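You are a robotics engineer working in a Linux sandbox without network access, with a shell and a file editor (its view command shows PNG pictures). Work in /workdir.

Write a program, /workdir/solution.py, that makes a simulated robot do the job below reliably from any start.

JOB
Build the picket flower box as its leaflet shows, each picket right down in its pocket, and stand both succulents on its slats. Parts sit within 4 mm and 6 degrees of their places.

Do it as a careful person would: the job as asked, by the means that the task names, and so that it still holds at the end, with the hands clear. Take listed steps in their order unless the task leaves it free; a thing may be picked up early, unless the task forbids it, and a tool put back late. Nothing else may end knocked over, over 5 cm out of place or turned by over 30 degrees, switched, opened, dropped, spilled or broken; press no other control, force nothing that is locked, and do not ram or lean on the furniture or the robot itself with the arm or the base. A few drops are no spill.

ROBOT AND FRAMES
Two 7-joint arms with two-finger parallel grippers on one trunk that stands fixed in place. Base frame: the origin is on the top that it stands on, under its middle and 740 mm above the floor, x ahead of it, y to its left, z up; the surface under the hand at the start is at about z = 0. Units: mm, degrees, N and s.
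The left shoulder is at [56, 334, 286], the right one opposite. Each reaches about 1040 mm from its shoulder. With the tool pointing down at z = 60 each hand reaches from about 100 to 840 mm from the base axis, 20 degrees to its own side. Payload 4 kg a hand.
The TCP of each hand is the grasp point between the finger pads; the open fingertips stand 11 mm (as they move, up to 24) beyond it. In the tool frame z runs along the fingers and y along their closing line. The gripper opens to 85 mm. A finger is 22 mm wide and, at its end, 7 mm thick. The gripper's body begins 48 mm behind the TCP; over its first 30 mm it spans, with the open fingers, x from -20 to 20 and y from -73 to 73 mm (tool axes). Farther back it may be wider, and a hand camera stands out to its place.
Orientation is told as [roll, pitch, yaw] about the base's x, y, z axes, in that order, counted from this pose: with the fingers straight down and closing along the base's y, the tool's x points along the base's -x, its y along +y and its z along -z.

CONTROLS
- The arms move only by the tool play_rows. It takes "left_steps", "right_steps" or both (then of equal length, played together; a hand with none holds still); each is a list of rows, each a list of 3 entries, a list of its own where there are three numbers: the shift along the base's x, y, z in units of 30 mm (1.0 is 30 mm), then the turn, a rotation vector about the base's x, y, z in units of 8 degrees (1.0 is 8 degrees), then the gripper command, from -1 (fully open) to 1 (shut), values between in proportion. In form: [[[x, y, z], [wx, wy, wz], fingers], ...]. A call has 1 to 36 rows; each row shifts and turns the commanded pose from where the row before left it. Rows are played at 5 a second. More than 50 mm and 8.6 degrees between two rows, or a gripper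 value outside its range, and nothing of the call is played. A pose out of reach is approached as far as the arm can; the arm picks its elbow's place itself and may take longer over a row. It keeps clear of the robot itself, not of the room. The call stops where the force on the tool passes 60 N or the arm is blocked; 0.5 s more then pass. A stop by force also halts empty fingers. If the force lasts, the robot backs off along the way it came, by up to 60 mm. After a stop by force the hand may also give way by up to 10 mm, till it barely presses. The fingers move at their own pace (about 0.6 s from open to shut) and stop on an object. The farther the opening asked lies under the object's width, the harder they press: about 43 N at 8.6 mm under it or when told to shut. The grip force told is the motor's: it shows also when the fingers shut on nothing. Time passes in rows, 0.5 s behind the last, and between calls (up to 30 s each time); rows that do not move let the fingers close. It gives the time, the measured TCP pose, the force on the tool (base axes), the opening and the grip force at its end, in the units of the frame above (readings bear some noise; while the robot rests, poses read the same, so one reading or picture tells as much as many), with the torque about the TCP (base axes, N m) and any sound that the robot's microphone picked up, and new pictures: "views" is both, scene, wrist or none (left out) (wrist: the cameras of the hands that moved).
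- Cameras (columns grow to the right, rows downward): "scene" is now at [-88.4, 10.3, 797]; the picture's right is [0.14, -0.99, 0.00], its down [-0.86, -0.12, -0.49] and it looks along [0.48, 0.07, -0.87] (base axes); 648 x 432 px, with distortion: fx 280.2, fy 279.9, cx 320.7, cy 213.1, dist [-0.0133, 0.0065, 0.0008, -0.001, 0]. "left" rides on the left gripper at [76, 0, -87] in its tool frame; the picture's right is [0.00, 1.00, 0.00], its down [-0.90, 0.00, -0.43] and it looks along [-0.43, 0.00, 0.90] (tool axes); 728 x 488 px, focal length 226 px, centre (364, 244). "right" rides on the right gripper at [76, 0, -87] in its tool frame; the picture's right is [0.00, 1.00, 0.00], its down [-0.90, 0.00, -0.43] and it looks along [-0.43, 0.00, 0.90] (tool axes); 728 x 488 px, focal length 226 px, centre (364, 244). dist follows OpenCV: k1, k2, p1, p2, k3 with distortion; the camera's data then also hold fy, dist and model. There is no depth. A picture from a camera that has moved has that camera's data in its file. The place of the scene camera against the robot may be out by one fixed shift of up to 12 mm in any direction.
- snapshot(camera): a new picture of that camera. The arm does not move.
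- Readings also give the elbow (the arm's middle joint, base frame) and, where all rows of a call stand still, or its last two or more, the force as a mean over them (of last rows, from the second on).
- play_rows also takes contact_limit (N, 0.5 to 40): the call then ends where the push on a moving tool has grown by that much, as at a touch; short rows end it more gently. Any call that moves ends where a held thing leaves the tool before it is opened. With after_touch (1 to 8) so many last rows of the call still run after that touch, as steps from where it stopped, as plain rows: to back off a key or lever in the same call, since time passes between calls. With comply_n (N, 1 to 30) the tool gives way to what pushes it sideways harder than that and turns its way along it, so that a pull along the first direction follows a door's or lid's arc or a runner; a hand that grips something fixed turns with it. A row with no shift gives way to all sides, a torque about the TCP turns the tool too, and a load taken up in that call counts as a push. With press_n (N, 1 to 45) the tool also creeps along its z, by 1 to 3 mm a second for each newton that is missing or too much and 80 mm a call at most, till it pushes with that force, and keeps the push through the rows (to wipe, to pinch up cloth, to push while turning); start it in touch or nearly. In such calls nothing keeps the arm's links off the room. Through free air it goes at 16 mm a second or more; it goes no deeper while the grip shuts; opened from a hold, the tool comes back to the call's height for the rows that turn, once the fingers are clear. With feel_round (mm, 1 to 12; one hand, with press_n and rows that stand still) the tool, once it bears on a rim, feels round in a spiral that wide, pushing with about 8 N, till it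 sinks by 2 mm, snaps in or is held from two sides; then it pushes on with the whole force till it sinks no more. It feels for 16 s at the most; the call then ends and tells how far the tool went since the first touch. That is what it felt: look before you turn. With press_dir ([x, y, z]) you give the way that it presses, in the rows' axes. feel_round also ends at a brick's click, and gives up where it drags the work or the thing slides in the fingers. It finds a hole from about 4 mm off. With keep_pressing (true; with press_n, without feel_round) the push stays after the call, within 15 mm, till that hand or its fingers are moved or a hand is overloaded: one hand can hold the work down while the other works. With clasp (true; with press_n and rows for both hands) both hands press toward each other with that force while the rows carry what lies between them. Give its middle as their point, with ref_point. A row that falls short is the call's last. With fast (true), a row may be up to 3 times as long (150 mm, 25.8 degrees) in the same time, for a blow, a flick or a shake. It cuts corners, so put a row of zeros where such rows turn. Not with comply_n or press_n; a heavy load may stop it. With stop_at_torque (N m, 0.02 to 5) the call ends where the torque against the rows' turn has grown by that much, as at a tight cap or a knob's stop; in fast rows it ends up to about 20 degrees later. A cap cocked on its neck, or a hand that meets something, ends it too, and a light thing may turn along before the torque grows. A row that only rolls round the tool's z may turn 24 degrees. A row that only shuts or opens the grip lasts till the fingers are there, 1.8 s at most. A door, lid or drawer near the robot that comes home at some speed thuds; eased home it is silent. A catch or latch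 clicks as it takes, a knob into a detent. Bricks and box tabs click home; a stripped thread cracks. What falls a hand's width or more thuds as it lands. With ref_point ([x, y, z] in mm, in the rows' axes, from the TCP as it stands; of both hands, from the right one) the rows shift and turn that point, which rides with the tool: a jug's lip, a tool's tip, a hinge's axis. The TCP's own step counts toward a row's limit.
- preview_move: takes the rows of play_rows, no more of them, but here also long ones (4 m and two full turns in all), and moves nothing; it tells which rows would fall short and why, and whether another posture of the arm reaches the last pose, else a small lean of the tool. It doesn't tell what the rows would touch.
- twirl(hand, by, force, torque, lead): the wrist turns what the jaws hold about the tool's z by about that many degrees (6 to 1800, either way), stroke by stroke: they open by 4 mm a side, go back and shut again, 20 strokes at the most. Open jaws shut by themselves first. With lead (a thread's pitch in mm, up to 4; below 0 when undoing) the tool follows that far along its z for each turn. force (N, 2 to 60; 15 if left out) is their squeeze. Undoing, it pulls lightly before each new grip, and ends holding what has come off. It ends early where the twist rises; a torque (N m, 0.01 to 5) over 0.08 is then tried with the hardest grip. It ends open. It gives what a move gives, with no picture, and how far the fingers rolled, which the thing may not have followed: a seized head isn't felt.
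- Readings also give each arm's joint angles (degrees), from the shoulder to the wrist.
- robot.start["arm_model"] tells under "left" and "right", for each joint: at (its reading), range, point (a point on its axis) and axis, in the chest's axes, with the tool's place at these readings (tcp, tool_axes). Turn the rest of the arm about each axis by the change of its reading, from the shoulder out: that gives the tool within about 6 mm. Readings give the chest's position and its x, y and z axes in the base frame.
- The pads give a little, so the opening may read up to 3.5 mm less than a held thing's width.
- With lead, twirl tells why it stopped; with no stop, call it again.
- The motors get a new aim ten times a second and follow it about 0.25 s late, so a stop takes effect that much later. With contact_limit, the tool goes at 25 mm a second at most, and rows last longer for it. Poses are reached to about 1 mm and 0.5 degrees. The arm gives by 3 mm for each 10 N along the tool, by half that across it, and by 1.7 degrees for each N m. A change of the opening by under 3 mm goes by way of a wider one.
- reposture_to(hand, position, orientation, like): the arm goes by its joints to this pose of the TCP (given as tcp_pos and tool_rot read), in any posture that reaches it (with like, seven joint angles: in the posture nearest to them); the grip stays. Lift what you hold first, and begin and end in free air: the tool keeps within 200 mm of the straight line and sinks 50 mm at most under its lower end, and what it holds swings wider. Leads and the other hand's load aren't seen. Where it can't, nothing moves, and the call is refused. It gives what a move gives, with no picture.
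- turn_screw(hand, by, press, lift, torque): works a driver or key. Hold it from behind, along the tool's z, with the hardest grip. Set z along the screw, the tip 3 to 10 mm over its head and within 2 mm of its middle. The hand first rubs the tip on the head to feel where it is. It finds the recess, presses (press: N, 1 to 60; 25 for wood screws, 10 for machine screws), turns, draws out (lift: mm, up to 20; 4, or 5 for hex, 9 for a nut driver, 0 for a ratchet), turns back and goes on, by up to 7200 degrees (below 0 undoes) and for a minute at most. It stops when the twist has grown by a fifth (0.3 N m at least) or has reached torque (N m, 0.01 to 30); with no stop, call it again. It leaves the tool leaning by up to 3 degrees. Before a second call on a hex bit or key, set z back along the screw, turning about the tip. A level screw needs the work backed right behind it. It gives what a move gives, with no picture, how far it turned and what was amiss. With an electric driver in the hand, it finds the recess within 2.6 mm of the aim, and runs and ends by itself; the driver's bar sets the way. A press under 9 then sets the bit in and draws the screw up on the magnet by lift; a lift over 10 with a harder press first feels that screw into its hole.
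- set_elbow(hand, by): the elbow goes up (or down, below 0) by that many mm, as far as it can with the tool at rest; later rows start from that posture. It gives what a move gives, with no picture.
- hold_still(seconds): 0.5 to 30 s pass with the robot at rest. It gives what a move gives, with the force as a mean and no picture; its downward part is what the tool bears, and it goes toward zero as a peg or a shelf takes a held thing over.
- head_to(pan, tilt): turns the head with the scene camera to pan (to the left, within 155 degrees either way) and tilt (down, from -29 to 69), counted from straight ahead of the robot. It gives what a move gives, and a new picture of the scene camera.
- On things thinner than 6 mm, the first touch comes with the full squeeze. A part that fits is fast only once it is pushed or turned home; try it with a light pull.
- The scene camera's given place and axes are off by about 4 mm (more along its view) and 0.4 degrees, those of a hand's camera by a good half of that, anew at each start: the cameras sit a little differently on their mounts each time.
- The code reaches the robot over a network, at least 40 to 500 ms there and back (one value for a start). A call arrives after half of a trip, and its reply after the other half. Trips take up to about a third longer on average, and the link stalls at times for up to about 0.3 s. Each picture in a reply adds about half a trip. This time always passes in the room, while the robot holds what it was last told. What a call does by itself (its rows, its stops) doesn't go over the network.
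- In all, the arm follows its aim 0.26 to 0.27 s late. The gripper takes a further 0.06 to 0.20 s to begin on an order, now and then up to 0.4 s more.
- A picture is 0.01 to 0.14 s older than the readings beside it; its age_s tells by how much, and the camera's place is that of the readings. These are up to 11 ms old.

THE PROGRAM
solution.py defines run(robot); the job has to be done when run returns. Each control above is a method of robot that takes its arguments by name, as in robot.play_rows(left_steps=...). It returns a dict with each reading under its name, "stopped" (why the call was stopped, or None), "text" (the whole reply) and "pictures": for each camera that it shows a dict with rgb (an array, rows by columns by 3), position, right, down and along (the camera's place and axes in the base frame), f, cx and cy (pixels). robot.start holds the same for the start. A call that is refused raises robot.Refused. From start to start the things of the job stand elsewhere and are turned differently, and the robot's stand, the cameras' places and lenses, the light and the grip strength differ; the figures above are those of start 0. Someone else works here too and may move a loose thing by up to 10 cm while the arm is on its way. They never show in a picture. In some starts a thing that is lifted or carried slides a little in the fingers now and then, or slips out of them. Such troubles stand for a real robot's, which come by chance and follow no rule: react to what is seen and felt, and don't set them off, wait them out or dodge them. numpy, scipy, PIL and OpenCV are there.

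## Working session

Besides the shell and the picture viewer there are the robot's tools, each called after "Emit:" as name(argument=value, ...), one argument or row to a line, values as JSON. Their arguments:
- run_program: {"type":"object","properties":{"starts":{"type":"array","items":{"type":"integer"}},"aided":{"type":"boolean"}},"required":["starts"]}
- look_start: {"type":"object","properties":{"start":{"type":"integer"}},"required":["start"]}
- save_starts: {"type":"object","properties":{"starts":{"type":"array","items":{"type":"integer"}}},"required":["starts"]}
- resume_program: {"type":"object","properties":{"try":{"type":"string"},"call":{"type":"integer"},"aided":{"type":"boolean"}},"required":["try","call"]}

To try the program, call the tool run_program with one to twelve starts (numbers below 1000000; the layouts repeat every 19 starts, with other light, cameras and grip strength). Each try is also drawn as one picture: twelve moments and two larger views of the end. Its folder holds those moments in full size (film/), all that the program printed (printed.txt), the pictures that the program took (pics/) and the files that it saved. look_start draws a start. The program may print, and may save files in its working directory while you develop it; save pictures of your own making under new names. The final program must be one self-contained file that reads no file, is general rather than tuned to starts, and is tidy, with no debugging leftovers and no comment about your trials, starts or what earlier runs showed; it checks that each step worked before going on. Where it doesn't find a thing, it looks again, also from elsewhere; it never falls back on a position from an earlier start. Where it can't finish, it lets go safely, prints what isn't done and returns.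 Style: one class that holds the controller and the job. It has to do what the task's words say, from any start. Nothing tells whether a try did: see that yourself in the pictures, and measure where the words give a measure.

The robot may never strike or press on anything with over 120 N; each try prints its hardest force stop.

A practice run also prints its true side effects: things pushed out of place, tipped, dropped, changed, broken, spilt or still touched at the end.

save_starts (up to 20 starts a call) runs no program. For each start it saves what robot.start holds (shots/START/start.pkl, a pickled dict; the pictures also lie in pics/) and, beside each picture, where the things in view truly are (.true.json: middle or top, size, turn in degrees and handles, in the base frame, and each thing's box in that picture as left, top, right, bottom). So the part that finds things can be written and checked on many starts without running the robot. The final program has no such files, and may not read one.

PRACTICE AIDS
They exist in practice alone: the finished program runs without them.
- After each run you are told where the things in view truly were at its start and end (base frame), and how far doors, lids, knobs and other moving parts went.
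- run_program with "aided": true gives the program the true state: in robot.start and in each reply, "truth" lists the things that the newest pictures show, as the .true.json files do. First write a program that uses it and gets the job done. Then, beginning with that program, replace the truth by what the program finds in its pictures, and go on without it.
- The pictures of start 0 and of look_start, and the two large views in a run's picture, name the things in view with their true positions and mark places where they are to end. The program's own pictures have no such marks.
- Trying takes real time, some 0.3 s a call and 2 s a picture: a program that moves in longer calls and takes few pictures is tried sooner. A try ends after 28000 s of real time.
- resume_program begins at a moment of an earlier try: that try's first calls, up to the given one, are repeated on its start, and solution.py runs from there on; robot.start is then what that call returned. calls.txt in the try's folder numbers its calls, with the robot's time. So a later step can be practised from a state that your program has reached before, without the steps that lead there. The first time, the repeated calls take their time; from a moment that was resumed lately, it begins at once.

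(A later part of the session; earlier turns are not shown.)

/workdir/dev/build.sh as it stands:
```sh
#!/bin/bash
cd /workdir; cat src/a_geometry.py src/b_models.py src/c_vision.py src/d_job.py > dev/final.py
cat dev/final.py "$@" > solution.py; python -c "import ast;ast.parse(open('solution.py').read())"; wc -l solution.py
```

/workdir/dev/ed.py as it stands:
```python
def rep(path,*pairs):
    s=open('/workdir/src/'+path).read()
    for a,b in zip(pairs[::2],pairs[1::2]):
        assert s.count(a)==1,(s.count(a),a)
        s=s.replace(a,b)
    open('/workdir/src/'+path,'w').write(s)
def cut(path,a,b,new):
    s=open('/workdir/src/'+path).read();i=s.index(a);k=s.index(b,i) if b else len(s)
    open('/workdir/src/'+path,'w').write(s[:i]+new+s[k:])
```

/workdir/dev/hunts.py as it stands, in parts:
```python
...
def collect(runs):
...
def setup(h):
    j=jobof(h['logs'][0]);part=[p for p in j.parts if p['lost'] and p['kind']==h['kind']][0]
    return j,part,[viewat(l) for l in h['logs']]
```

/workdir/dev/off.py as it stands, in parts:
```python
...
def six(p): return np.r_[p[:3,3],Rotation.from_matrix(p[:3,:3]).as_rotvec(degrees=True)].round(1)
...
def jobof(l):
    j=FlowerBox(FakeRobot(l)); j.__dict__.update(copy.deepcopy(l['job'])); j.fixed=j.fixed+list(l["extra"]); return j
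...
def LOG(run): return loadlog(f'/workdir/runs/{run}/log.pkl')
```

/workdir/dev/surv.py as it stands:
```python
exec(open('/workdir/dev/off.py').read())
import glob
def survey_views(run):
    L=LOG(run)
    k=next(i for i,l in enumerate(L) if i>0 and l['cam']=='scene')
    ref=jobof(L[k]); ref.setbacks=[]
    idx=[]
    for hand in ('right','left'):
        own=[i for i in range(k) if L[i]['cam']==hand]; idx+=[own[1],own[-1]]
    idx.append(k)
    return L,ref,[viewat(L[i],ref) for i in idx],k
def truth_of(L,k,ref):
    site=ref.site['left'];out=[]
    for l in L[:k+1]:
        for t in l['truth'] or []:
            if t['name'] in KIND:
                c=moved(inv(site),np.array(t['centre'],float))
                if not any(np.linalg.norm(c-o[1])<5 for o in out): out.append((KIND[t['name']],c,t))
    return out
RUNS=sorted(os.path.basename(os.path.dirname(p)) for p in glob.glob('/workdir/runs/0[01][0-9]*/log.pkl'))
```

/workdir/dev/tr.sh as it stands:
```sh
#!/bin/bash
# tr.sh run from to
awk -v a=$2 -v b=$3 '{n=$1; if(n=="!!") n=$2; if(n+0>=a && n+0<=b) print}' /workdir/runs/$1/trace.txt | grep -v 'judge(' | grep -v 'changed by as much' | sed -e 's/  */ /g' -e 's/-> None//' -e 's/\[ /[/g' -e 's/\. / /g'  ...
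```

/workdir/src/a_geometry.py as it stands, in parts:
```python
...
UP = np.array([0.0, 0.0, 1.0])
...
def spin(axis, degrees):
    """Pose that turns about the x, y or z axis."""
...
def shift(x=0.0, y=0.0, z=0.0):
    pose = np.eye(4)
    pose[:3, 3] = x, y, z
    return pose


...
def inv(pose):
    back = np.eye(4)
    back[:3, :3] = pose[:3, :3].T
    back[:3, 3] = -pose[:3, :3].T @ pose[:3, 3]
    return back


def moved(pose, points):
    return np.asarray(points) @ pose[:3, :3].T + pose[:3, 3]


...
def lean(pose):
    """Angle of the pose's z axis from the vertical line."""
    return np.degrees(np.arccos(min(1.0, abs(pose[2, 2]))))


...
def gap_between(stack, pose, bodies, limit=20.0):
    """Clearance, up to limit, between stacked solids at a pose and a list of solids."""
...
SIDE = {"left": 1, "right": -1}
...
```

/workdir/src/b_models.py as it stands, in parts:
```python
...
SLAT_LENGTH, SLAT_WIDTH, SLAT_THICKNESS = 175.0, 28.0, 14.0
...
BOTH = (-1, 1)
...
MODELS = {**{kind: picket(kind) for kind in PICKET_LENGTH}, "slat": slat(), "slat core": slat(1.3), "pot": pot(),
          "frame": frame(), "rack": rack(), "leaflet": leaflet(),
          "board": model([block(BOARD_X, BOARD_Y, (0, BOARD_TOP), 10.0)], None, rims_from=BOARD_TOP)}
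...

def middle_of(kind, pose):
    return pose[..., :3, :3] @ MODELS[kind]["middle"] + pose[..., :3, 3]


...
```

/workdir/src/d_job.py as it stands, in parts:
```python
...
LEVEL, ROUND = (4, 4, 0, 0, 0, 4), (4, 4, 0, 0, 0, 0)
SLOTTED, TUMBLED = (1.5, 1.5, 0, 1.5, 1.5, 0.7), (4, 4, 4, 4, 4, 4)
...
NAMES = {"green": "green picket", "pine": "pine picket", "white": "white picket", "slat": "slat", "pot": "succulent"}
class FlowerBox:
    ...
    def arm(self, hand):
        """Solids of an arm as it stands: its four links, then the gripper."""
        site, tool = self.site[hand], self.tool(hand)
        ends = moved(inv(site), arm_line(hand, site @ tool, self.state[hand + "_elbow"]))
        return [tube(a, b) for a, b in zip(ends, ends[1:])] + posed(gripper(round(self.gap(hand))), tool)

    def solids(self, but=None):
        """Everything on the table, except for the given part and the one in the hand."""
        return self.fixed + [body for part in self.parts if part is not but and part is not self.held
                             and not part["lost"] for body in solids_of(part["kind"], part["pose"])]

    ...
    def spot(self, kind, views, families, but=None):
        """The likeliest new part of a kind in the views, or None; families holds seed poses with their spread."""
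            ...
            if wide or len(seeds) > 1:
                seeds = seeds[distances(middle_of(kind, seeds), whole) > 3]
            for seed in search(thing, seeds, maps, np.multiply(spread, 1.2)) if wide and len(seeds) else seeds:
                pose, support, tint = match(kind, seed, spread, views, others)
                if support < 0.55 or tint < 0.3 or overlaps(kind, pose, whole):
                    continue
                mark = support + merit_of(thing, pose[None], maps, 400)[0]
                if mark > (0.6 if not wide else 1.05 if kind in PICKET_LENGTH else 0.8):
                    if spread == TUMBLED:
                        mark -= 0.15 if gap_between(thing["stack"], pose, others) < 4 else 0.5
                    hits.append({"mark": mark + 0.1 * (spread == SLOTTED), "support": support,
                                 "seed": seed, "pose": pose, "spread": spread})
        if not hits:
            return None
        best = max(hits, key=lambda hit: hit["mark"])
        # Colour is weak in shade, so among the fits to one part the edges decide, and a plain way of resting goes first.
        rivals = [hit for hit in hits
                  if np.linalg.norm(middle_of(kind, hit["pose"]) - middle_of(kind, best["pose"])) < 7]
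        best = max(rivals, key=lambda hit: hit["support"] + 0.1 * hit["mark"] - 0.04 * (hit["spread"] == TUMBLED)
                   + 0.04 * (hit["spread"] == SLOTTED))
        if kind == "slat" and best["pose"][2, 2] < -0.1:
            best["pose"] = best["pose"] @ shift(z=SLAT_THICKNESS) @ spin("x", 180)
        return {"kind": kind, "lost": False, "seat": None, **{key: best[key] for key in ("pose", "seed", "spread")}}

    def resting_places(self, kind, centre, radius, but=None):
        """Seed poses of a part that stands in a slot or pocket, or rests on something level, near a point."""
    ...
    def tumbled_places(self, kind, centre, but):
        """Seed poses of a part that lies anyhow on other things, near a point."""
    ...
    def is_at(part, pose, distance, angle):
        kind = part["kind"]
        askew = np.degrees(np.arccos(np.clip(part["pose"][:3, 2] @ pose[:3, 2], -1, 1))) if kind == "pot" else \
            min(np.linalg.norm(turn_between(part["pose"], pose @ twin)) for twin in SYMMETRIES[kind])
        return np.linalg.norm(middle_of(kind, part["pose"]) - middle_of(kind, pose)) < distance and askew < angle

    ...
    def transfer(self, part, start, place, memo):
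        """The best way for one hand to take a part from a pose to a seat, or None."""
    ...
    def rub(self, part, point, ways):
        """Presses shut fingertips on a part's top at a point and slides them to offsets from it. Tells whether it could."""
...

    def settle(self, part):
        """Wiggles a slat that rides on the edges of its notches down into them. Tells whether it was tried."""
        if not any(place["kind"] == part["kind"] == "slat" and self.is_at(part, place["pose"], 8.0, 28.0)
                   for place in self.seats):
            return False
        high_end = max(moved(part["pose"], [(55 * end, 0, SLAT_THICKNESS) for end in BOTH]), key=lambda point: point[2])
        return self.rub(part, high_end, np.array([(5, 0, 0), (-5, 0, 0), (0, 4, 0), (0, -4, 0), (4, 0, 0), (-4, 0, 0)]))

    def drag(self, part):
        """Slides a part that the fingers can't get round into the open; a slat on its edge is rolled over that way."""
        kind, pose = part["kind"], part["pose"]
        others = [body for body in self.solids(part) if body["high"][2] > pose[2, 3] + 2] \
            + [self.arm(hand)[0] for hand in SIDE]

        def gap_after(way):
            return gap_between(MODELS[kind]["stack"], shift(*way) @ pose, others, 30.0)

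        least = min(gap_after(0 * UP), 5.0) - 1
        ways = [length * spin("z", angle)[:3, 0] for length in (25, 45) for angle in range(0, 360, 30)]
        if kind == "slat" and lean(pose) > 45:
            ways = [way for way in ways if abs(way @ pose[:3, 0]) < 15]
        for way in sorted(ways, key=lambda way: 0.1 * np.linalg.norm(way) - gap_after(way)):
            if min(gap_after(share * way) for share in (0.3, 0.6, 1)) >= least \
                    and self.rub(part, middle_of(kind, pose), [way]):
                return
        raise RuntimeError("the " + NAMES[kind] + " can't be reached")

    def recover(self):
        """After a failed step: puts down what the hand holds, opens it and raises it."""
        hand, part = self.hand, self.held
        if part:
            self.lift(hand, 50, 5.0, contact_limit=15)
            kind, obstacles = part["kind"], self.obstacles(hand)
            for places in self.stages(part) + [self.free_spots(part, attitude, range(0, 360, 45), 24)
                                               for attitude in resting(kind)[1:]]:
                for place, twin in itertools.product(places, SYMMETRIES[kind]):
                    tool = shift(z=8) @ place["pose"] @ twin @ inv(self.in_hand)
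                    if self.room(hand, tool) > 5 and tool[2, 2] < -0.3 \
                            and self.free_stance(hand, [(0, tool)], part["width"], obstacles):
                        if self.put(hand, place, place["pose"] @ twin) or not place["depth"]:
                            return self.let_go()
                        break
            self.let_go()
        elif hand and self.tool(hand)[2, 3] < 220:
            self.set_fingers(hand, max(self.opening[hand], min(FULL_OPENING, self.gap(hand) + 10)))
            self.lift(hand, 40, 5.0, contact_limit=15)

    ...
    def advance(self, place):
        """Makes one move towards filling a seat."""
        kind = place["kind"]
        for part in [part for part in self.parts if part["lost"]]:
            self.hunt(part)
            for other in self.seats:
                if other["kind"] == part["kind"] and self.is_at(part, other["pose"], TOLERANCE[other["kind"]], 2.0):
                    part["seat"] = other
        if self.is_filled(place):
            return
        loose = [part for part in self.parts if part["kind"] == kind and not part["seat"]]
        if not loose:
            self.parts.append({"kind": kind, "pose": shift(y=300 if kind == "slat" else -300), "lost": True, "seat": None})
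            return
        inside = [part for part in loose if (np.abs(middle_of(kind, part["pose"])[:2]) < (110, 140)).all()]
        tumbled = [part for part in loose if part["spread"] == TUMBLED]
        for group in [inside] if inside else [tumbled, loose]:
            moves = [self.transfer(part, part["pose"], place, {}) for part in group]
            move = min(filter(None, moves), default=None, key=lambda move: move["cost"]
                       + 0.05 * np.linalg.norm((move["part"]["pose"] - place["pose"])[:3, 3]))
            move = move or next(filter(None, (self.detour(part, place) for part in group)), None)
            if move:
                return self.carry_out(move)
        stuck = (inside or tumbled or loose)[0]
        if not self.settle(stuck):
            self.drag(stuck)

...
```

```bash
cd /workdir && grep -E "drag|hunt\(|pick\(" runs/017_start26/trace.txt | sed -e 's/  */ /g' | cut -c1-150 | head -50; dev/tr.sh 017_start33 70 130 170 | grep -v 'travel\|spot(\|track_frame\|reposture\|plain_g' | head -30
```

```text
37 pick(move(right <slat [ 14.6 284.5 12. 0. 0. 0.2] L> cost 136 grip [ 0. -0. 26.4 -180. -0. -0. ] open 46/37 to [23. -0. 66. -0. -0. 90.])) -> True 
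57 hunt(<slat [19.9 0.1 74.1 -0.1 -0.4 90.1] L LOST>) -> None <slat [18.4 -0.1 70.9 15.5 14.9 89.1] T> cpu10
 77 hunt(<slat [18.4 -0.1 70.9 15.5 14.9 89.1] T LOST>) -> None <slat [22.2 -0.5 66. -0.2 -0.3 90. ] S> cpu11
91 drag(<slat [ 14.3 344.9 12. 0. 0. 0.2] L>) -> None <slat [ 14.3 344.9 12. 0. 0. 0.2] L LOST>
98 hunt(<slat [ 14.3 344.9 12. 0. 0. 0.2] L LOST>) -> None <slat [ 35.2 345.6 12. 0. 0. 0.1] L> cpu9
110 drag(<slat [ 35.2 345.6 12. 0. 0. 0.1] L>) -> None <slat [ 35.2 345.6 12. 0. 0. 0.1] L LOST>
115 hunt(<slat [ 35.2 345.6 12. 0. 0. 0.1] L LOST>) -> None <slat [ 57.5 345.3 12. 0. 0. 0. ] L> cpu11
128 drag(<slat [ 57.5 345.3 12. 0. 0. 0. ] L>) -> None <slat [ 57.5 345.3 12. 0. 0. 0. ] L LOST>
 133 hunt(<slat [ 57.5 345.3 12. 0. 0. 0. ] L LOST>) -> None <slat [ 82.2 345.4 11.5 4.8 0.1 0.2] T> cpu9
 146 drag(<slat [ 82.2 345.4 11.5 4.8 0.1 0.2] T>) -> None <slat [ 82.2 345.4 11.5 4.8 0.1 0.2] T LOST>
 151 hunt(<slat [ 82.2 345.4 11.5 4.8 0.1 0.2] T LOST>) -> None <slat [ 106.6 345.7 12.3 0.1 8.5 -179.8] T> cpu12
 163 drag(<slat [ 106.6 345.7 12.3 0.1 8.5 -179.8] T>) -> None <slat [ 106.6 345.7 12.3 0.1 8.5 -179.8] T LOST>
 168 hunt(<slat [ 106.6 345.7 12.3 0.1 8.5 -179.8] T LOST>) -> None <slat [129.1 343.7 12. 0. 0. 0.2] L> cpu11
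 180 drag(<slat [129.1 343.7 12. 0. 0. 0.2] L>) -> None <slat [129.1 343.7 12. 0. 0. 0.2] L LOST>
 185 hunt(<slat [129.1 343.7 12. 0. 0. 0.2] L LOST>) -> None <slat [152.4 343.6 12. 0. 0. 0.2] L> cpu13
 197 drag(<slat [152.4 343.6 12. 0. 0. 0.2] L>) -> None <slat [152.4 343.6 12. 0. 0. 0.2] L LOST>
 202 hunt(<slat [152.4 343.6 12. 0. 0. 0.2] L LOST>) -> None <slat [176.4 342.7 12. 0. 0. 0. ] L> cpu11
 214 drag(<slat [176.4 342.7 12. 0. 0. 0. ] L>) -> None <slat [176.4 342.7 12. 0. 0. 0. ] L LOST>
 219 hunt(<slat [176.4 342.7 12. 0. 0. 0. ] L LOST>) -> None <slat [201.3 342.2 12. 0. 0. 0.1] L> cpu10
 231 drag(<slat [201.3 342.2 12. 0. 0. 0.1] L>) -> None <slat [201.3 342.2 12. 0. 0. 0.1] L LOST>
 236 hunt(<slat [201.3 342.2 12. 0. 0. 0.1] L LOST>) -> None <slat [225. 342.6 9. 8.7 6.7 -0.1] T> cpu11
 248 drag(<slat [225. 342.6 9. 8.7 6.7 -0.1] T>) -> None <slat [225. 342.6 9. 8.7 6.7 -0.1] T LOST>
 253 hunt(<slat [225. 342.6 9. 8.7 6.7 -0.1] T LOST>) -> None <slat [269.4 343. 6.3 10.6 5.5 -0.2] T> cpu11
 265 drag(<slat [269.4 343. 6.3 10.6 5.5 -0.2] T>) -> None <slat [269.4 343. 6.3 10.6 5.5 -0.2] T LOST>
 270 hunt(<slat [269.4 343. 6.3 10.6 5.5 -0.2] T LOST>) -> None <slat [308.7 340.2 -0.5 0.5 -0.4 0. ] T> cpu10
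 282 drag(<slat [308.7 340.2 -0.5 0.5 -0.4 0. ] T>) -> None <slat [308.7 340.2 -0.5 0.5 -0.4 0. ] T LOST>
 287 hunt(<slat [308.7 340.2 -0.5 0.5 -0.4 0. ] T LOST>) -> None <slat [335. 341.1 -1.2 0.6 -11.5 179.6] T> cpu10
 299 drag(<slat [335. 341.1 -1.2 0.6 -11.5 179.6] T>) -> None <slat [335. 341.1 -1.2 0.6 -11.5 179.6] T LOST>
 304 hunt(<slat [335. 341.1 -1.2 0.6 -11.5 179.6] T LOST>) -> None <slat [335.3 361.4 0. 0. 0. 2.3] L> cpu10
 316 drag(<slat [335.3 361.4 0. 0. 0. 2.3] L>) -> None <slat [335.3 361.4 0. 0. 0. 2.3] L LOST>
 321 hunt(<slat [335.3 361.4 0. 0. 0. 2.3] L LOST>) -> None <slat [ 334.9 382. -0.4 1.3 -11.3 -176.3] T> cpu10
 333 drag(<slat [ 334.9 382. -0.4 1.3 -11.3 -176.3] T>) -> None <slat [ 334.9 382. -0.4 1.3 -11.3 -176.3] T LOST>
 338 hunt(<slat [ 334.9 382. -0.4 1.3 -11.3 -176.3] T LOST>) -> None <slat [336.8 403.7 -0.7 -1.6 -0.6 3.6] T> cpu10
 350 drag(<slat [336.8 403.7 -0.7 -1.6 -0.6 3.6] T>) -> None <slat [336.8 403.7 -0.7 -1.6 -0.6 3.6] T LOST>
 355 hunt(<slat [336.8 403.7 -0.7 -1.6 -0.6 3.6] T LOST>) -> None <slat [ 338.3 424.4 -0.5 1.6 -12.9 -174.2] T> cpu10
 367 drag(<slat [ 338.3 424.4 -0.5 1.6 -12.9 -174.2] T>) -> None <slat [ 338.3 424.4 -0.5 1.6 -12.9 -174.2] T LOST>
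 372 hunt(<slat [ 338.3 424.4 -0.5 1.6 -12.9 -174.2] T LOST>) -> None <slat [ 328.1 449.1 -0.4 -1.4 21.3 -172.9] T> cpu11
 384 drag(<slat [ 328.1 449.1 -0.4 -1.4 21.3 -172.9] T>) -> None <slat [ 328.1 449.1 -0.4 -1.4 21.3 -172.9] T LOST>
 389 hunt(<slat [ 328.1 449.1 -0.4 -1.4 21.3 -172.9] T LOST>) -> None <slat [ 329.3 467.8 -0.9 0.1 -7.2 -173.7] T> cpu11
 401 drag(<slat [ 329.3 467.8 -0.9 0.1 -7.2 -173.7] T>) -> None <slat [ 329.3 467.8 -0.9 0.1 -7.2 -173.7] T LOST>
71 settle(<slat [18.5 -0.5 70.7 16.6 16.1 88.8] T>) -> True 
 71 rub(<slat [18.5 -0.5 70.7 16.6 16.1 88.8] T>, [23.6 54.4 84.1], arr) -> True 
79 fill(seat(slat [23 0 66]))  cpu13
 79 hunt(<slat [18.5 -0.5 70.7 16.6 16.1 88.8] T LOST>)  <slat [15.4 -1.1 71.3 14.2 13.4 89.4] T> cpu11
 93 pick(move(right <slat [15.4 -1.1 71.3 14.2 13.4 89.4] T> cost 177 grip [0 0 26.4 0 180 0 ] open 37/37 to [23 0 66 0 0 -90])) -> True gap 28.2
 96 confirm(<slat [15.4 -1.1 71.3 14.2 13.4 89.4] T>, [view21]) -> True <slat [14.4 -1.8 71.2 16.5 15.6 89.1] T>
 100 put(right, seat(slat [23 0 66]), [23 0 66 0 0 -90]) -> True 
 103 track_load(right, view22)  [-2.5 -0.1 26.8 -0.1 179.8 0 ]
 103 lay_in(right, seat(slat [23 0 66]), [23 0 66 0 0 -90], 0) -> True [-2.4 -0.1 27.3 0.1 -179.7 0 ]
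 104 sink( -13, 1.50, 10) -> 0.53 off [0.6 0.4] F [-1.0, 0.3, 1.0] T [0.03, -0.01, -0.01]
 111 sink( -5, 1.20, 6) -> 0.19 off [0.3 0.2] F [0.6, 0.4, 1.0] T [-0.09, 0.04, -0.02]
 112 release(right, 37.00)  
 114 inspect([<slat [23 0 66 0 0 -90] S seated>], right)  
 117 is_seated(<slat [23 0 66 0 0 -90] S seated>, [view23]) -> True 
117 pick(move(left <slat [15.6 344.3 12 0 0 0.1] L> cost 150 grip [2.2 0 28.3 -179 0 18.8] open 46/37 to [-23 0 66 0 0 -90])) -> True gap 28.1
 122 confirm(<slat [15.6 344.3 12 0 0 0.1] L>, [view24]) -> True <slat [15.8 345.1 12 0 0 -0.1] L>
 !! 127 play_rows ['stopped in row 9 (left hand): the held thing left the tool; the commanded pose is now the measured one']
127 recover()  
129 fill(seat(slat [-23 0 66]))  cpu12
 129 hunt(<slat [16 344.5 159.3 -0.1 -0.4 -0.3] L LOST>)  <slat [18.7 349.3 12 0 0 2.8] L> cpu9
```

```bash
cd /workdir && cat > /tmp/a5.py <<'E'
exec(open('/workdir/dev/off.py').read())
L=LOG('014_start26')
l=[l for l in L if sum(bool(p['seat']) for p in l['job']['parts'])==1][0]
j=jobof(l); j.setbacks=[]
part=[p for p in j.parts if p['kind']=='slat' and not p['seat']][0]; first=[p for p in j.parts if p['seat']][0]
for dx in (0,-0.3,-0.8):
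    first['pose']=shift(dx)@j.seats[0]['pose']
    m=j.transfer(part,part['pose'],j.seats[1],{}); print(dx,m and (m['cost'],six(inv(m['grip']))))
E
python /tmp/a5.py
cat > /tmp/e4.py <<'E'
exec(open('/workdir/dev/ed.py').read())
rep('d_job.py','''                    if spread == TUMBLED:
                        mark -= 0.15 if gap_between(thing["stack"], pose, others) < 4 else 0.5
                    hits.append({"mark": mark + 0.1 * (spread == SLOTTED), "support": support,
                                 "seed": seed, "pose": pose, "spread": spread})
''','''                    odds = 0.1 * (spread == SLOTTED) if spread != TUMBLED else \\
                        -0.15 if is_propped(kind, pose, others) else -0.5
                    hits.append({"mark": mark + odds, "edges": support + 0.3 * odds,
                                 "seed": seed, "pose": pose, "spread": spread})
''','''        # Colour is weak in shade, so among the fits to one part the edges decide, and a plain way of resting goes first.
''','''        # Colour is weak in shade, so the edges decide among the fits to one and the same part.
''','''hit["support"] + 0.1 * hit["mark"] - 0.04 * (hit["spread"] == TUMBLED)
                   + 0.04 * (hit["spread"] == SLOTTED))''','''hit["edges"] + 0.1 * hit["mark"])''',
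'''                    part["seat"] = other
''','''                    part.update(seat=other, pose=other["pose"])
''')
rep('b_models.py','''def middle_of(kind, pose):''','''def is_propped(kind, pose, bodies):
    """Whether a part at a pose touches something higher than its lowest point, and sinks into nothing."""
    stack = MODELS[kind]["stack"]
    lowest = moved(pose, stack["points"])[:, 2].min()
    return gap_between(stack, pose, bodies) > -4 \\
        and gap_between(stack, pose, [body for body in bodies if body["high"][2] > lowest + 4]) < 4


def middle_of(kind, pose):''')
cut('d_job.py','    def settle(self, part):','    def recover(self):','''    def settle(self, part):
        """Slides a slat that rides on the edges of its notches down into them. Tells whether it was tried."""
        if not any(place["kind"] == part["kind"] == "slat" and self.is_at(part, place["pose"], 8.0, 28.0)
                   for place in self.seats):
            return False
        high_end = max(moved(part["pose"], [(55 * end, 0, SLAT_THICKNESS) for end in BOTH]), key=lambda end: end[2])
        downhill = np.sign(part["pose"][0, 2])
        return self.rub(part, high_end, np.array([(4, 0, 0), (6, 4, 0), (8, -4, 0)]) * (downhill, 1, 1))

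    def drag(self, part):
        """Slides a part that the fingers can't get round into the open; a slat on its edge is rolled over that way."""
        kind, pose = part["kind"], part["pose"]
        others = [body for body in self.solids(part) if body["high"][2] > pose[2, 3] + 2] \\
            + [self.arm(hand)[0] for hand in SIDE]

        def gap_after(way):
            return gap_between(MODELS[kind]["stack"], shift(*way) @ pose, others, 60.0)

        now, on_edge = gap_after(0 * UP), kind == "slat" and lean(pose) > 45
        ways = [length * spin("z", angle)[:3, 0] for length in (25, 45) for angle in range(0, 360, 30)]
        ways = [way for way in ways if (abs(way @ pose[:3, 0]) < 15 if on_edge else now < 60)]
        for way in sorted(ways, key=lambda way: 0.3 * np.linalg.norm(way) - min(gap_after(way), now + 30)):
            if min(gap_after(share * way) for share in (0.3, 0.6, 1)) >= min(now, 5.0) - 1 \\
                    and self.rub(part, middle_of(kind, pose), [way]):
                return
        part["lost"] = True
        raise RuntimeError("the " + NAMES[kind] + " can't be reached")

''')
E
python /tmp/e4.py; ls -la /tmp/*.pkl; ls -la runs/*/log.pkl | awk '{print $5,$9}' | tail -24
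```

```text
0 (np.float64(150.50020995658855), array([   2.2,   -0. ,   28.3, -179. ,    0. ,   18.8]))
-0.3 None
-0.8 None
-rw-r--r-- 1 agent agent 23390 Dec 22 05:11 /tmp/pot0.pkl
-rw-r--r-- 1 agent agent 41212 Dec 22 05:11 /tmp/pot1.pkl
-rw-r--r-- 1 agent agent 51187 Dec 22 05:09 /tmp/slat0.pkl
-rw-r--r-- 1 agent agent 23051 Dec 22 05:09 /tmp/slat1.pkl
27960922 runs/012_start10/log.pkl
27140887 runs/012_start11/log.pkl
28995572 runs/012_start13/log.pkl
29466438 runs/012_start15/log.pkl
25917051 runs/012_start18/log.pkl
29105629 runs/012_start6/log.pkl
32056110 runs/012_start8/log.pkl
27453400 runs/012_start9/log.pkl
36943793 runs/013_start20/log.pkl
20404431 runs/013_start22/log.pkl
24091570 runs/013_start28/log.pkl
27826674 runs/013_start37/log.pkl
29250850 runs/014_start19/log.pkl
27996416 runs/014_start21/log.pkl
28687465 runs/014_start26/log.pkl
32535443 runs/014_start33/log.pkl
12293436 runs/014_start35/log.pkl
30917678 runs/014_start39/log.pkl
36628080 runs/014_start56/log.pkl
2709775 runs/015_start35/log.pkl
13582641 runs/016_start21/log.pkl
14111361 runs/016_start35/log.pkl
18413541 runs/017_start33/log.pkl
19687525 runs/017_start35/log.pkl
```

```bash
cd /workdir && cat > dev/hbench.py <<'E'
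exec(open('/workdir/dev/hunts.py').read())
runs=[r for r in RUNS if r[:3] in('013','016','017')]
def one(run):
    out=[]
    for h in collect([run]):
        j,part,views=setup(h);kind=h['kind'];c=middle_of(kind,part['pose'])[:2];t0=time.process_time();views=views[:4]
        f=j.spot(kind,views,j.resting_places(kind,c,240,part)+j.tumbled_places(kind,c,part),part)
        if not f: out.append('%s %d %s none (%d views)'%(run,h['call'],kind,len(views)));continue
        t=min(h['truth'],key=lambda x:np.linalg.norm(middle_of(kind,f['pose'])-x[0]))
        out.append('%s %3d %-5s %dv d %.1f true tilt %.0f lean %.0f %s %s'%(run,h['call'],kind,len(views),np.linalg.norm(middle_of(kind,f['pose'])-t[0]),t[2],lean(f['pose']),{LEVEL:'L',ROUND:'R',SLOTTED:'S',TUMBLED:'T'}[f['spread']],six(f['pose'])))
    return out
import multiprocessing as mp
cv2.setNumThreads(1)
with mp.Pool(2) as pool:
    for r in pool.imap(one,sys.argv[1:] or runs): print('\n'.join(r),flush=True)
E
OMP_NUM_THREADS=1 timeout 570 python dev/hbench.py
```

```text
013_start20  49 white 2v d 1.4 true tilt 60 lean 60 T [-42.   15.5  25.5 -52.4  36.4 -65.7]
013_start20  62 white 4v d 1.1 true tilt 56 lean 56 T [-23.2  32.1  29.2 -51.   33.2 -76.6]
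013_start20  95 white 2v d 1.4 true tilt 56 lean 57 T [-29.7  31.9  26.1 -45.9  42.7 -83.5]
013_start20 148 white 2v d 1.9 true tilt 0 lean 1 S [ -15.  -203.9   12.    -0.2   -0.5   89.7]
013_start20 195 pine  3v d 1.2 true tilt 90 lean 90 L [ 87.9 133.3  63.  -75.5  65.   75.5]
013_start20 214 pine  2v d 2.9 true tilt 90 lean 90 L [ 87.1 134.8  63.  -73.8  66.3  73.8]
013_start20 224 pine  2v d 0.5 true tilt 90 lean 90 L [ 88.2 134.   63.  -75.9  64.8  75.9]
013_start20 234 pine  2v d 0.9 true tilt 90 lean 90 L [ 88.  134.2  63.  -75.4  65.1  75.4]
013_start20 252 pine  2v d 1.1 true tilt 90 lean 90 L [ 88.  133.3  63.  -75.7  64.9  75.7]
013_start20 261 pine  2v d 0.9 true tilt 90 lean 90 L [ 88.  133.6  63.  -75.6  65.   75.6]
013_start20 277 pine  2v d 1.3 true tilt 90 lean 90 L [  65.4  144.3   44.     2.1 -126.3 -126.3]
013_start20 287 pine  2v d 1.5 true tilt 90 lean 90 L [  65.5  144.2   44.     1.8 -126.5 -126.5]
013_start20 299 pine  2v d 1.3 true tilt 90 lean 90 L [  55.5  143.5   44.     0.  -127.3 -127.3]
013_start20 310 pine  2v d 0.5 true tilt 90 lean 90 L [  36.1  154.1   44.     0.  -127.3 -127.3]
013_start20 321 pine  2v d 2.2 true tilt 102 lean 74 T [  35.8  180.3   64.  -105.4   -6.3   -4.6]
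013_start20 333 pine  2v d 1.3 true tilt 102 lean 81 T [ 36.9 201.4  50.7 -99.3  -7.   -5.6]
013_start20 345 pine none (4 views)
013_start20 362 pine  2v d 3.2 true tilt 100 lean 90 L [ 37.6 248.5  32.    0.1 127.2 127.2]
013_start20 372 pine  2v d 3.3 true tilt 100 lean 90 L [ 37.4 248.6  32.    1.2 126.7 126.7]
013_start22  50 white 4v d 0.5 true tilt 0 lean 0 L [-12.  -47.   22.    0.    0.   48.1]
013_start22 163 pine  2v d 0.4 true tilt 0 lean 1 S [  44.4 -205.8   12.    -0.6   -0.    90.3]
013_start28  49 white 4v d 0.9 true tilt 0 lean 0 L [ -7.4  56.   22.    0.    0.  160.5]
013_start28 143 white 2v d 1.1 true tilt 90 lean 90 L [   1.9 -142.3   37.   126.     2.8 -126. ]
013_start28 186 pine  2v d 18.9 true tilt 90 lean 83 T [ 87.2 -84.7  26.9 -67.8  62.  -76.1]
013_start28 196 pine none (2 views)
013_start37  48 white 2v d 1.6 true tilt 65 lean 63 T [ -49.3 -182.7   59.2  -48.9  -49.3  -79.3]
013_start37  67 white 4v d 0.5 true tilt 70 lean 70 T [ -50.3 -194.2   61.2  -57.9   51.1   80.7]
013_start37 101 white 4v d 0.6 true tilt 70 lean 70 T [ -50.5 -194.1   61.8  -50.6  -57.2  -74.6]
013_start37 135 white 4v d 0.6 true tilt 70 lean 70 T [ -50.6 -194.4   61.3  -50.6  -57.   -74.7]
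013_start37 202 white 2v d 0.8 true tilt 90 lean 90 L [  0.6 -36.1  28.   15.5 119.4 119.4]
013_start37 213 white 2v d 0.9 true tilt 90 lean 90 L [-11.4 -57.1  28.   15.7 119.3 119.3]
016_start21  51 slat  4v d 1.1 true tilt 0 lean 1 T [ 21.4   1.3  74.8   0.7  -1.4 -89.8]
016_start21  97 slat  4v d 0.9 true tilt 0 lean 0 L [  0.7 289.8  12.    0.    0.    5.6]
016_start35  52 slat  4v d 1.9 true tilt 19 lean 18 T [ 26.7   0.6  71.5  13.1 -14.6 -89.5]
017_start33  59 slat  4v d 1.6 true tilt 19 lean 21 T [18.5 -0.5 70.7 16.6 16.1 88.8]
017_start33  79 slat  4v d 0.9 true tilt 21 lean 18 T [15.4 -1.1 71.3 14.2 13.4 89.4]
017_start33 129 slat  4v d 1.7 true tilt 0 lean 0 L [ 18.7 349.3  12.    0.    0.    2.8]
017_start35  53 slat  4v d 0.7 true tilt 19 lean 17 T [ 26.7  -0.2  70.8 -13.2 -12.8  88.9]
017_start35  72 slat  4v d 1.5 true tilt 0 lean 1 S [22.6 -0.2 66.  -0.9 -0.5 90. ]
017_start35 117 slat  4v d 1.7 true tilt 3 lean 5 T [-23.6  -0.3  70.9  -1.5  -5.4  91.1]
017_start35 134 slat  4v d 1.7 true tilt 3 lean 6 T [-25.4  -0.8  70.8   6.6  -2.  -87.9]
```

```bash
cd /workdir && for r in runs/0{08,09,10,11,12,14}*/; do [ -f $r/trace.txt ] && grep -E "hunt\(" $r/trace.txt | sed -e 's/  */ /g' -e "s#^#$(basename $r)#" | cut -c1-150; done; echo; for r in runs/014*/; do echo $(basename $r) $(grep -c "track_load" $r/trace.txt) $(tail -1 $r/printed.txt); done; awk 'length>120' src/*.py | wc -l
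```

```text
008_start0 565 hunt(<pine [ 44.4 -205.2 16.6 0.1 -0.4 89.8] S LOST>) -> None <pine [ 45. -204. 12. 0.3 -0.4 89.3] S> cpu10
008_start1 77 hunt(<slat [ 15.2 343.9 26.8 0. 0. -0.1] L LOST>) -> None <slat [ 16.6 343.7 12. 0. 0. -0.3] L> cpu5
008_start1 87 hunt(<slat [ 71. 303.7 12. 0. 0. -0.8] L LOST>) -> None <slat [ 71.5 304.4 12. 0. 0. -0.1] L> cpu5
008_start1 103 hunt(<slat [ 69.7 304. 145.8 -0. -0. -0.2] L LOST>) -> None <slat [ 72.1 290.9 12. 0. 0. -2. ] L> cpu5
008_start1 475 hunt(<pot [ 22. -319. 12.3 -0.1 0.2 30. ] R LOST>) -> None <pot [ 22.4 -317.8 12. 0. 0. 0. ] R> cpu12
008_start2 66 hunt(<slat [ -0.2 273.5 12. 0. 0. 2.6] L LOST>) -> None <slat [ -0.4 272.6 12. 0. 0. 2.5] L> cpu5
008_start2 80 hunt(<slat [ 3.8 281.2 12. 0. 0. 2.5] L LOST>) -> None <slat [ 2.8 281.1 28.8 -4.2 177.9 -9.3] T> cpu5
008_start2 107 hunt(<slat [ 7.5 283.7 28.5 -4.1 176.4 -7.1] T LOST>) -> None <slat [ 20.6 290.1 12. 0. 0. 2.5] L> cpu5
008_start2 125 hunt(<slat [ 21.1 291.9 139.5 0.5 -0.2 2.4] L LOST>) -> None <slat [ 20.9 273.8 12. 1.3 -11.4 -175.1] T> cpu5
008_start2 142 hunt(<slat [ 20.9 273.8 12. 1.3 -11.4 -175.1] T LOST>) -> None <slat [ 28.3 288.6 12. 0. 0. 4.6] L> cpu5
008_start2 340 hunt(<pine [-13.3 205.2 12. 0.2 -0.1 89.7] S LOST>) -> None <pine [-14. 204.2 12. 0.2 0.2 90.2] S> cpu7
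008_start2 350 hunt(<pine [-14. 204.2 12. 0.2 0.2 90.2] S LOST>) -> None <pine [-14.3 204.9 12. 0.4 -0.1 90.2] S> cpu6
008_start2 360 hunt(<pine [-14.3 204.9 12. 0.4 -0.1 90.2] S LOST>) -> None <pine [-14.1 205.2 12. 0.4 -0.2 89.8] S> cpu7
008_start2 370 hunt(<pine [-14.1 205.2 12. 0.4 -0.2 89.8] S LOST>) -> None <pine [-13.7 204.2 12. 0. 0. 89.8] L> cpu6
008_start2 381 hunt(<pine [-13.7 204.2 12. 0. 0. 89.8] L LOST>) -> None <pine [-14. 204.5 12. 0.3 0. 90. ] S> cpu7
008_start2 552 hunt(<pot [ 0. 40. 80. 0. 0. 0.] R LOST>) -> None <pot [ 6.7 38.3 98.6 -111.4 5.1 136.1] L> cpu7
008_start2 576 hunt(<pot [-16.8 40.4 80. 0. 0. 0. ] R LOST>) -> None <pot [ 5.7 38.5 98.6 -111.3 5.3 135.9] L> cpu7
008_start2 618 hunt(<pot [-12.6 42.7 80. 0. 0. 0. ] R LOST>) -> None <pot [ 5.9 39. 98.6 -111.1 5.6 135.8] L> cpu7
008_start2 650 hunt(<pot [-11.4 22.7 98.6 -57.8 62.6 70.6] L LOST>) -> None <pot [ 6.3 40.2 98.6 -111.4 5. 136.1] L> cpu9
009_start12 137 hunt(<green [ 10.8 110.4 190.6 0.1 0. -167.3] S LOST>) -> None <green [ 55.8 142.3 12. 0. 0. -14.9] L> cpu5
009_start12 318 hunt(<white [ -71.8 -205. 12. -0.1 0.2 90.2] S LOST>) -> None <white [ -71.3 -205.3 12. -0.5 0.1 90.1] S> cpu11
009_start12 333 hunt(<white [ -71.3 -205.3 12. -0.5 0.1 90.1] S LOST>) -> None <white [ -71.5 -205.6 12. -0.7 0.5 89.9] S> cpu11
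009_start12 349 hunt(<white [ -71.5 -205.6 12. -0.7 0.5 89.9] S LOST>) -> None <white [ -71.9 -205.8 12. -0.6 0.7 89.8] S> cpu11
009_start12 365 hunt(<white [ -71.9 -205.8 12. -0.6 0.7 89.8] S LOST>) -> None <white [ -71.3 -205.2 12. -0.7 -0. 90. ] S> cpu12
009_start16 347 hunt(<pot [ 45.9 -384.1 18.6 49.3 67.2 -60.2] L LOST>) -> None <pot [ 61.9 -380.5 18.6 61.6 60.3 -75.3] L> cpu9
009_start16 356 hunt(<pot [ 80.2 -384.9 18.6 75.8 49.9 -92.6] L LOST>) -> None <pot [ 61.7 -380.1 18.6 61.3 60.5 -74.9] L> cpu9
009_start16 365 hunt(<pot [ 45.1 -385.5 18.6 48.6 67.5 -59.4] L LOST>) -> None <pot [ 61.7 -380.1 18.6 61.4 60.4 -75. ] L> cpu8
009_start16 374 hunt(<pot [ 46.2 -383. 18.6 48.7 67.5 -59.5] L LOST>) -> None <pot [ 62.2 -380.3 18.6 61.8 60.2 -75.5] L> cpu9
009_start16 426 hunt(<pot [118. 320.1 4.3 0.2 -0.2 60. ] L LOST>) -> None <pot [117.9 321.4 12. 0. 0. 0. ] R> cpu8
009_start18 670 hunt(<white [ 44.4 -207.2 4.2 -0.3 0.3 90. ] S LOST>) -> None <white [ -12.8 -204.4 12. -1.9 1.6 90.1] S> cpu12
009_start18 1333 hunt(<white [ 48.3 -196.4 14.5 1.4 0.6 -89.9] S LOST>) -> None <white [-147.4 -344.1 6. 2.3 126.2 126.2] L> cpu10
009_start18 1346 hunt(<white [-169.9 -305.1 6. 2.3 126.2 126.2] L LOST>) -> None <white [-175.1 -51.1 25. 69.3 69.2 -69.3] L> cpu12
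009_start2 67 hunt(<slat [ -1. 290.5 12. 0. 0. 2.3] L LOST>) -> None <slat [ 0.1 288.9 12. 0. 0. 2.5] L> cpu5
009_start7 422 hunt(<pot [ 129.2 -384.9 18.6 72.8 52.3 -89. ] L LOST>) -> None <pot [ 113.7 -381. 18.6 59.3 61.8 -72.4] L> cpu8
009_start7 431 hunt(<pot [ 128.5 -384.3 18.6 72.2 52.8 -88.2] L LOST>) -> None <pot [ 114.2 -381.2 18.6 59.5 61.6 -72.7] L> cpu8
009_start7 440 hunt(<pot [ 128. -383.7 18.6 71.6 53.2 -87.5] L LOST>) -> None <pot [ 113.8 -380.9 18.6 59.3 61.7 -72.5] L> cpu8
009_start7 449 hunt(<pot [ 128.7 -384.8 18.6 72.3 52.8 -88.3] L LOST>) -> None <pot [ 113.8 -381.2 18.6 59.4 61.7 -72.5] L> cpu8
009_start7 458 hunt(<pot [ 98.1 -387.3 18.6 47.6 68. -58.1] L LOST>) -> None <pot [ 113.4 -380.8 18.6 59.2 61.8 -72.4] L> cpu8
009_start7 467 hunt(<pot [ 129.5 -385.2 18.6 72.9 52.3 -89. ] L LOST>) -> None <pot [ 113.3 -381.2 18.6 59.1 61.9 -72.2] L> cpu9
009_start7 476 hunt(<pot [ 129. -385. 18.6 72.5 52.6 -88.6] L LOST>) -> None <pot [ 113.8 -381.3 18.6 59.2 61.8 -72.3] L> cpu8
009_start7 485 hunt(<pot [ 128.1 -384. 18.6 71.4 53.4 -87.3] L LOST>) -> None <pot [ 113.8 -381.1 18.6 59.4 61.7 -72.5] L> cpu8
009_start7 494 hunt(<pot [ 98.6 -384.1 18.6 46.7 68.4 -57. ] L LOST>) -> None <pot [ 113.7 -381.2 18.6 59.2 61.8 -72.3] L> cpu8
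009_start7 503 hunt(<pot [ 128.4 -385.4 18.6 71.5 53.3 -87.4] L LOST>) -> None <pot [ 114.3 -381. 18.6 59.7 61.5 -73. ] L> cpu8
011_start4 77 hunt(<slat [ 1.9 266.9 12. 0. 0. -3.3] L LOST>) -> None <slat [ 2.3 274.1 12. 0. 0. -3.1] L> cpu4
011_start4 201 hunt(<pine [ 101.3 -205.5 119.9 0.4 0.5 90.1] S LOST>) -> None <pine [ 101.8 -205.2 12. 0.6 0.4 90.4] S> cpu6
011_start7 414 hunt(<pot [ 126.1 -383. 18.6 71.5 53.3 -87.4] L LOST>) -> None <pot [ 112.7 -381.7 18.6 59.1 61.9 -72.2] L> cpu8
011_start7 453 hunt(<pot [ -0. -40. 80. 0. -0. -180.] R LOST>) -> None <pot [ -6.7 -39.3 80. 0. 0. 0. ] R> cpu9
012_start15 51 hunt(<slat [ 29.9 0.3 89. 0.2 0. -90.2] L LOST>) -> None <slat [ 19.8 -26.5 53.2 -15.9 16.8 92.7] T> cpu5
012_start18 332 hunt(<white [ 0. -300. 0. 0. 0. 0.] None LOST>) -> None <white [ -95.1 -379.5 6. 90. -0.1 -0.1] L> cpu12
012_start18 342 hunt(<white [-224.2 -450.8 0. 0. 0. 138.1] L LOST>) -> None <white [-172.2 -529.9 25. -58.7 75.4 58.7] L> cpu12
012_start18 355 hunt(<white [-176.8 -450. 25. -107.2 33.9 107.2] L LOST>) RAISED no free way for the left hand
012_start18 357 hunt(<white [-176.8 -450. 25. -107.2 33.9 107.2] L LOST>) RAISED no free way for the left hand
012_start18 359 hunt(<white [-176.8 -450. 25. -107.2 33.9 107.2] L LOST>) RAISED no free way for the left hand
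012_start18 361 hunt(<white [-176.8 -450. 25. -107.2 33.9 107.2] L LOST>) RAISED no free way for the left hand
012_start18 363 hunt(<white [-176.8 -450. 25. -107.2 33.9 107.2] L LOST>) RAISED no free way for the left hand
012_start18 363 hunt(<white [-176.8 -450. 25. -107.2 33.9 107.2] L LOST>) RAISED no free way for the left hand
012_start18 363 hunt(<white [-176.8 -450. 25. -107.2 33.9 107.2] L LOST>) RAISED no free way for the left hand
012_start18 363 hunt(<white [-176.8 -450. 25. -107.2 33.9 107.2] L LOST>) RAISED no free way for the left hand
012_start18 363 hunt(<white [-176.8 -450. 25. -107.2 33.9 107.2] L LOST>) RAISED no free way for the left hand
012_start18 363 hunt(<white [-176.8 -450. 25. -107.2 33.9 107.2] L LOST>) RAISED no free way for the left hand
012_start18 363 hunt(<white [-176.8 -450. 25. -107.2 33.9 107.2] L LOST>) RAISED no free way for the left hand
012_start18 363 hunt(<white [-176.8 -450. 25. -107.2 33.9 107.2] L LOST>) RAISED no free way for the left hand
012_start18 363 hunt(<white [-176.8 -450. 25. -107.2 33.9 107.2] L LOST>) RAISED no free way for the left hand
012_start8 50 hunt(<slat [ 15.3 285.2 132.8 0.3 -0.1 -0. ] L LOST>) -> None <slat [ 15.3 287.4 12. 0. 0. -0.1] L> cpu5
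012_start8 71 hunt(<slat [ 58.9 165.2 198.3 0.4 -0.1 -37.5] L LOST>) -> None <slat [ 37.3 310.2 12. 0. 0. -2.2] L> cpu5
012_start8 85 hunt(<slat [ 37.3 285.2 12. 0. 0. -2.2] L LOST>) -> None <slat [ 35.3 286.3 12. 0. 0. 169. ] L> cpu5
012_start8 137 hunt(<slat [-29.1 334.3 12. 0. 0. 169.2] L LOST>) -> None <slat [-28.4 333.2 12. 0. 0. 169.4] L> cpu5
014_start21 66 hunt(<slat [ -0.7 265. 12. 0. 0. 2.3] L LOST>) -> None <slat [ 0.8 288.8 12. 0. 0. 2.3] L> cpu14
014_start31 49 hunt(<slat [ 14.7 283.9 26.5 -0.1 0. -0.3] L LOST>) -> None <slat [ 14.4 285.4 12.1 7.6 -0.1 -0.4] T> cpu15
014_start31 95 hunt(<slat [ 14.4 285.4 12.1 7.6 -0.1 -0.4] T LOST>) -> None <slat [ 34.6 293.7 12.2 -7.7 0.2 0.2] T> cpu12
014_start31 113 hunt(<slat [ 34.6 293.7 12.2 -7.7 0.2 0.2] T LOST>) -> None <slat [ 56.7 291. 14. 0.3 -34.3 -176.5] T> cpu13
014_start31 131 hunt(<slat [ 56.7 291. 14. 0.3 -34.3 -176.5] T LOST>) -> None <slat [ 80.6 294.3 12.1 5.5 0.4 0.3] T> cpu13
014_start31 147 hunt(<slat [ 80.6 294.3 12.1 5.5 0.4 0.3] T LOST>) -> None <slat [124.1 338.4 12. 0. 0. 0. ] L> cpu13
014_start31 520 hunt(<pot [-140.5 -292. 19.6 112.4 4.1 -136.4] L LOST>) -> None <pot [-139.4 -291.4 19.6 112.3 4.4 -136.2] L> cpu29
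014_start35 104 hunt(<slat [-23. -0. 66. 0. -0. -90.] S LOST>) -> None <slat [-21.7 -0.4 70.7 13.2 -13.8 -89.4] T> cpu14
014_start39 385 hunt(<pot [ 52. -307.1 12. 0. 0. 0. ] R LOST>) -> None <pot [ 51.7 -307.9 12. 0. 0. 0. ] R> cpu32
014_start56 352 hunt(<white [ 0. -300. 0. 0. 0. 0.] None LOST>) -> None <white [ -13. -204.4 12. -0.4 -0.1 90.3] S> cpu32
014_start56 470 hunt(<pot [-215.5 -465.4 0. 0. 0. 0. ] R LOST>) -> None <pot [-215.8 -465.6 0. 0. 0. 0. ] R> cpu27

014_start19 14 calls 389 clock 955.7 probes 14
014_start21 14 calls 413 clock 1079.1 probes 14
014_start26 16 calls 439 clock 1166.9 probes 16
014_start31 16 calls 584 clock 1542.3 probes 16
014_start33 18 calls 473 clock 1131.1 probes 18
014_start35 3 calls 120 clock 307.0 probes 3
014_start39 14 calls 442 clock 1163.7 probes 14
014_start56 19 calls 511 clock 1335.4 probes 19
13
```

```bash
cd /workdir && awk 'length>120 {print FILENAME":"FNR": "$0}' src/*.py; python -m pyflakes dev/final.py 2>&1 | head
```

```text
src/a_geometry.py:278:     """Whether points of a gripper, in the base frame, lie in the room that the robot keeps free round its arms' feet."""
src/c_vision.py:176:         slopes = [np.linalg.norm(dv * float(np.cos(a)) - du * float(np.sin(a)), axis=2) for a in np.arange(8) * np.pi / 8]
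src/c_vision.py:283:                       np.round(1.5 * poses[:, :3, 2]), np.round(2 * np.abs(poses[:, :3, 0]) * (thing["colour"] != "clay"))]
src/c_vision.py:337:     merit = 3 * np.interp(foot, rows, contrast / (contrast + 0.04)) + np.interp(np.maximum(point, beyond), rows, strength) \
src/c_vision.py:340:         - (np.abs(shifts) @ (0.08, 0, stiffness) + 0.15 * np.clip(-1.5 - shifts[:, 2], 0, None))[:, None] - 0.08 * np.abs(swings)
src/d_job.py:199:         screens = [body for hand in SIDE if hand in self.site for body in self.arm(hand)[:None if hand != camera else 1]]
src/d_job.py:230:                 pose, support, seen = fit(MODELS["frame"], pose, [view], [], (8, 8, 8, 0, 0, 2), reaches=(3, 2, 1.5, 1.5))
src/d_job.py:271:         pose, support, seen = fit(MODELS["frame"], np.eye(4), [view], parts, (0.5, 0.5, 0, 0, 0, 0.2), reaches=(2.5, 1.5, 1.5))
src/d_job.py:278:         """Corrects the pose of the held part in the fingers, where it may have slid. A height just felt counts for more."""
src/d_job.py:386:                 kind, views, self.resting_places(kind, centre, 240, part) + self.tumbled_places(kind, centre, part), part)
src/d_job.py:505:         """Seats for a part on the board or the table, well clear of all else and spread out, the nearest to it first."""
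src/d_job.py:752:         """Presses shut fingertips on a part's top at a point and slides them to offsets from it. Tells whether it could."""
src/d_job.py:847:             self.parts.append({"kind": kind, "pose": shift(y=300 if kind == "slat" else -300), "lost": True, "seat": None})
python3.13: No module named pyflakes
```

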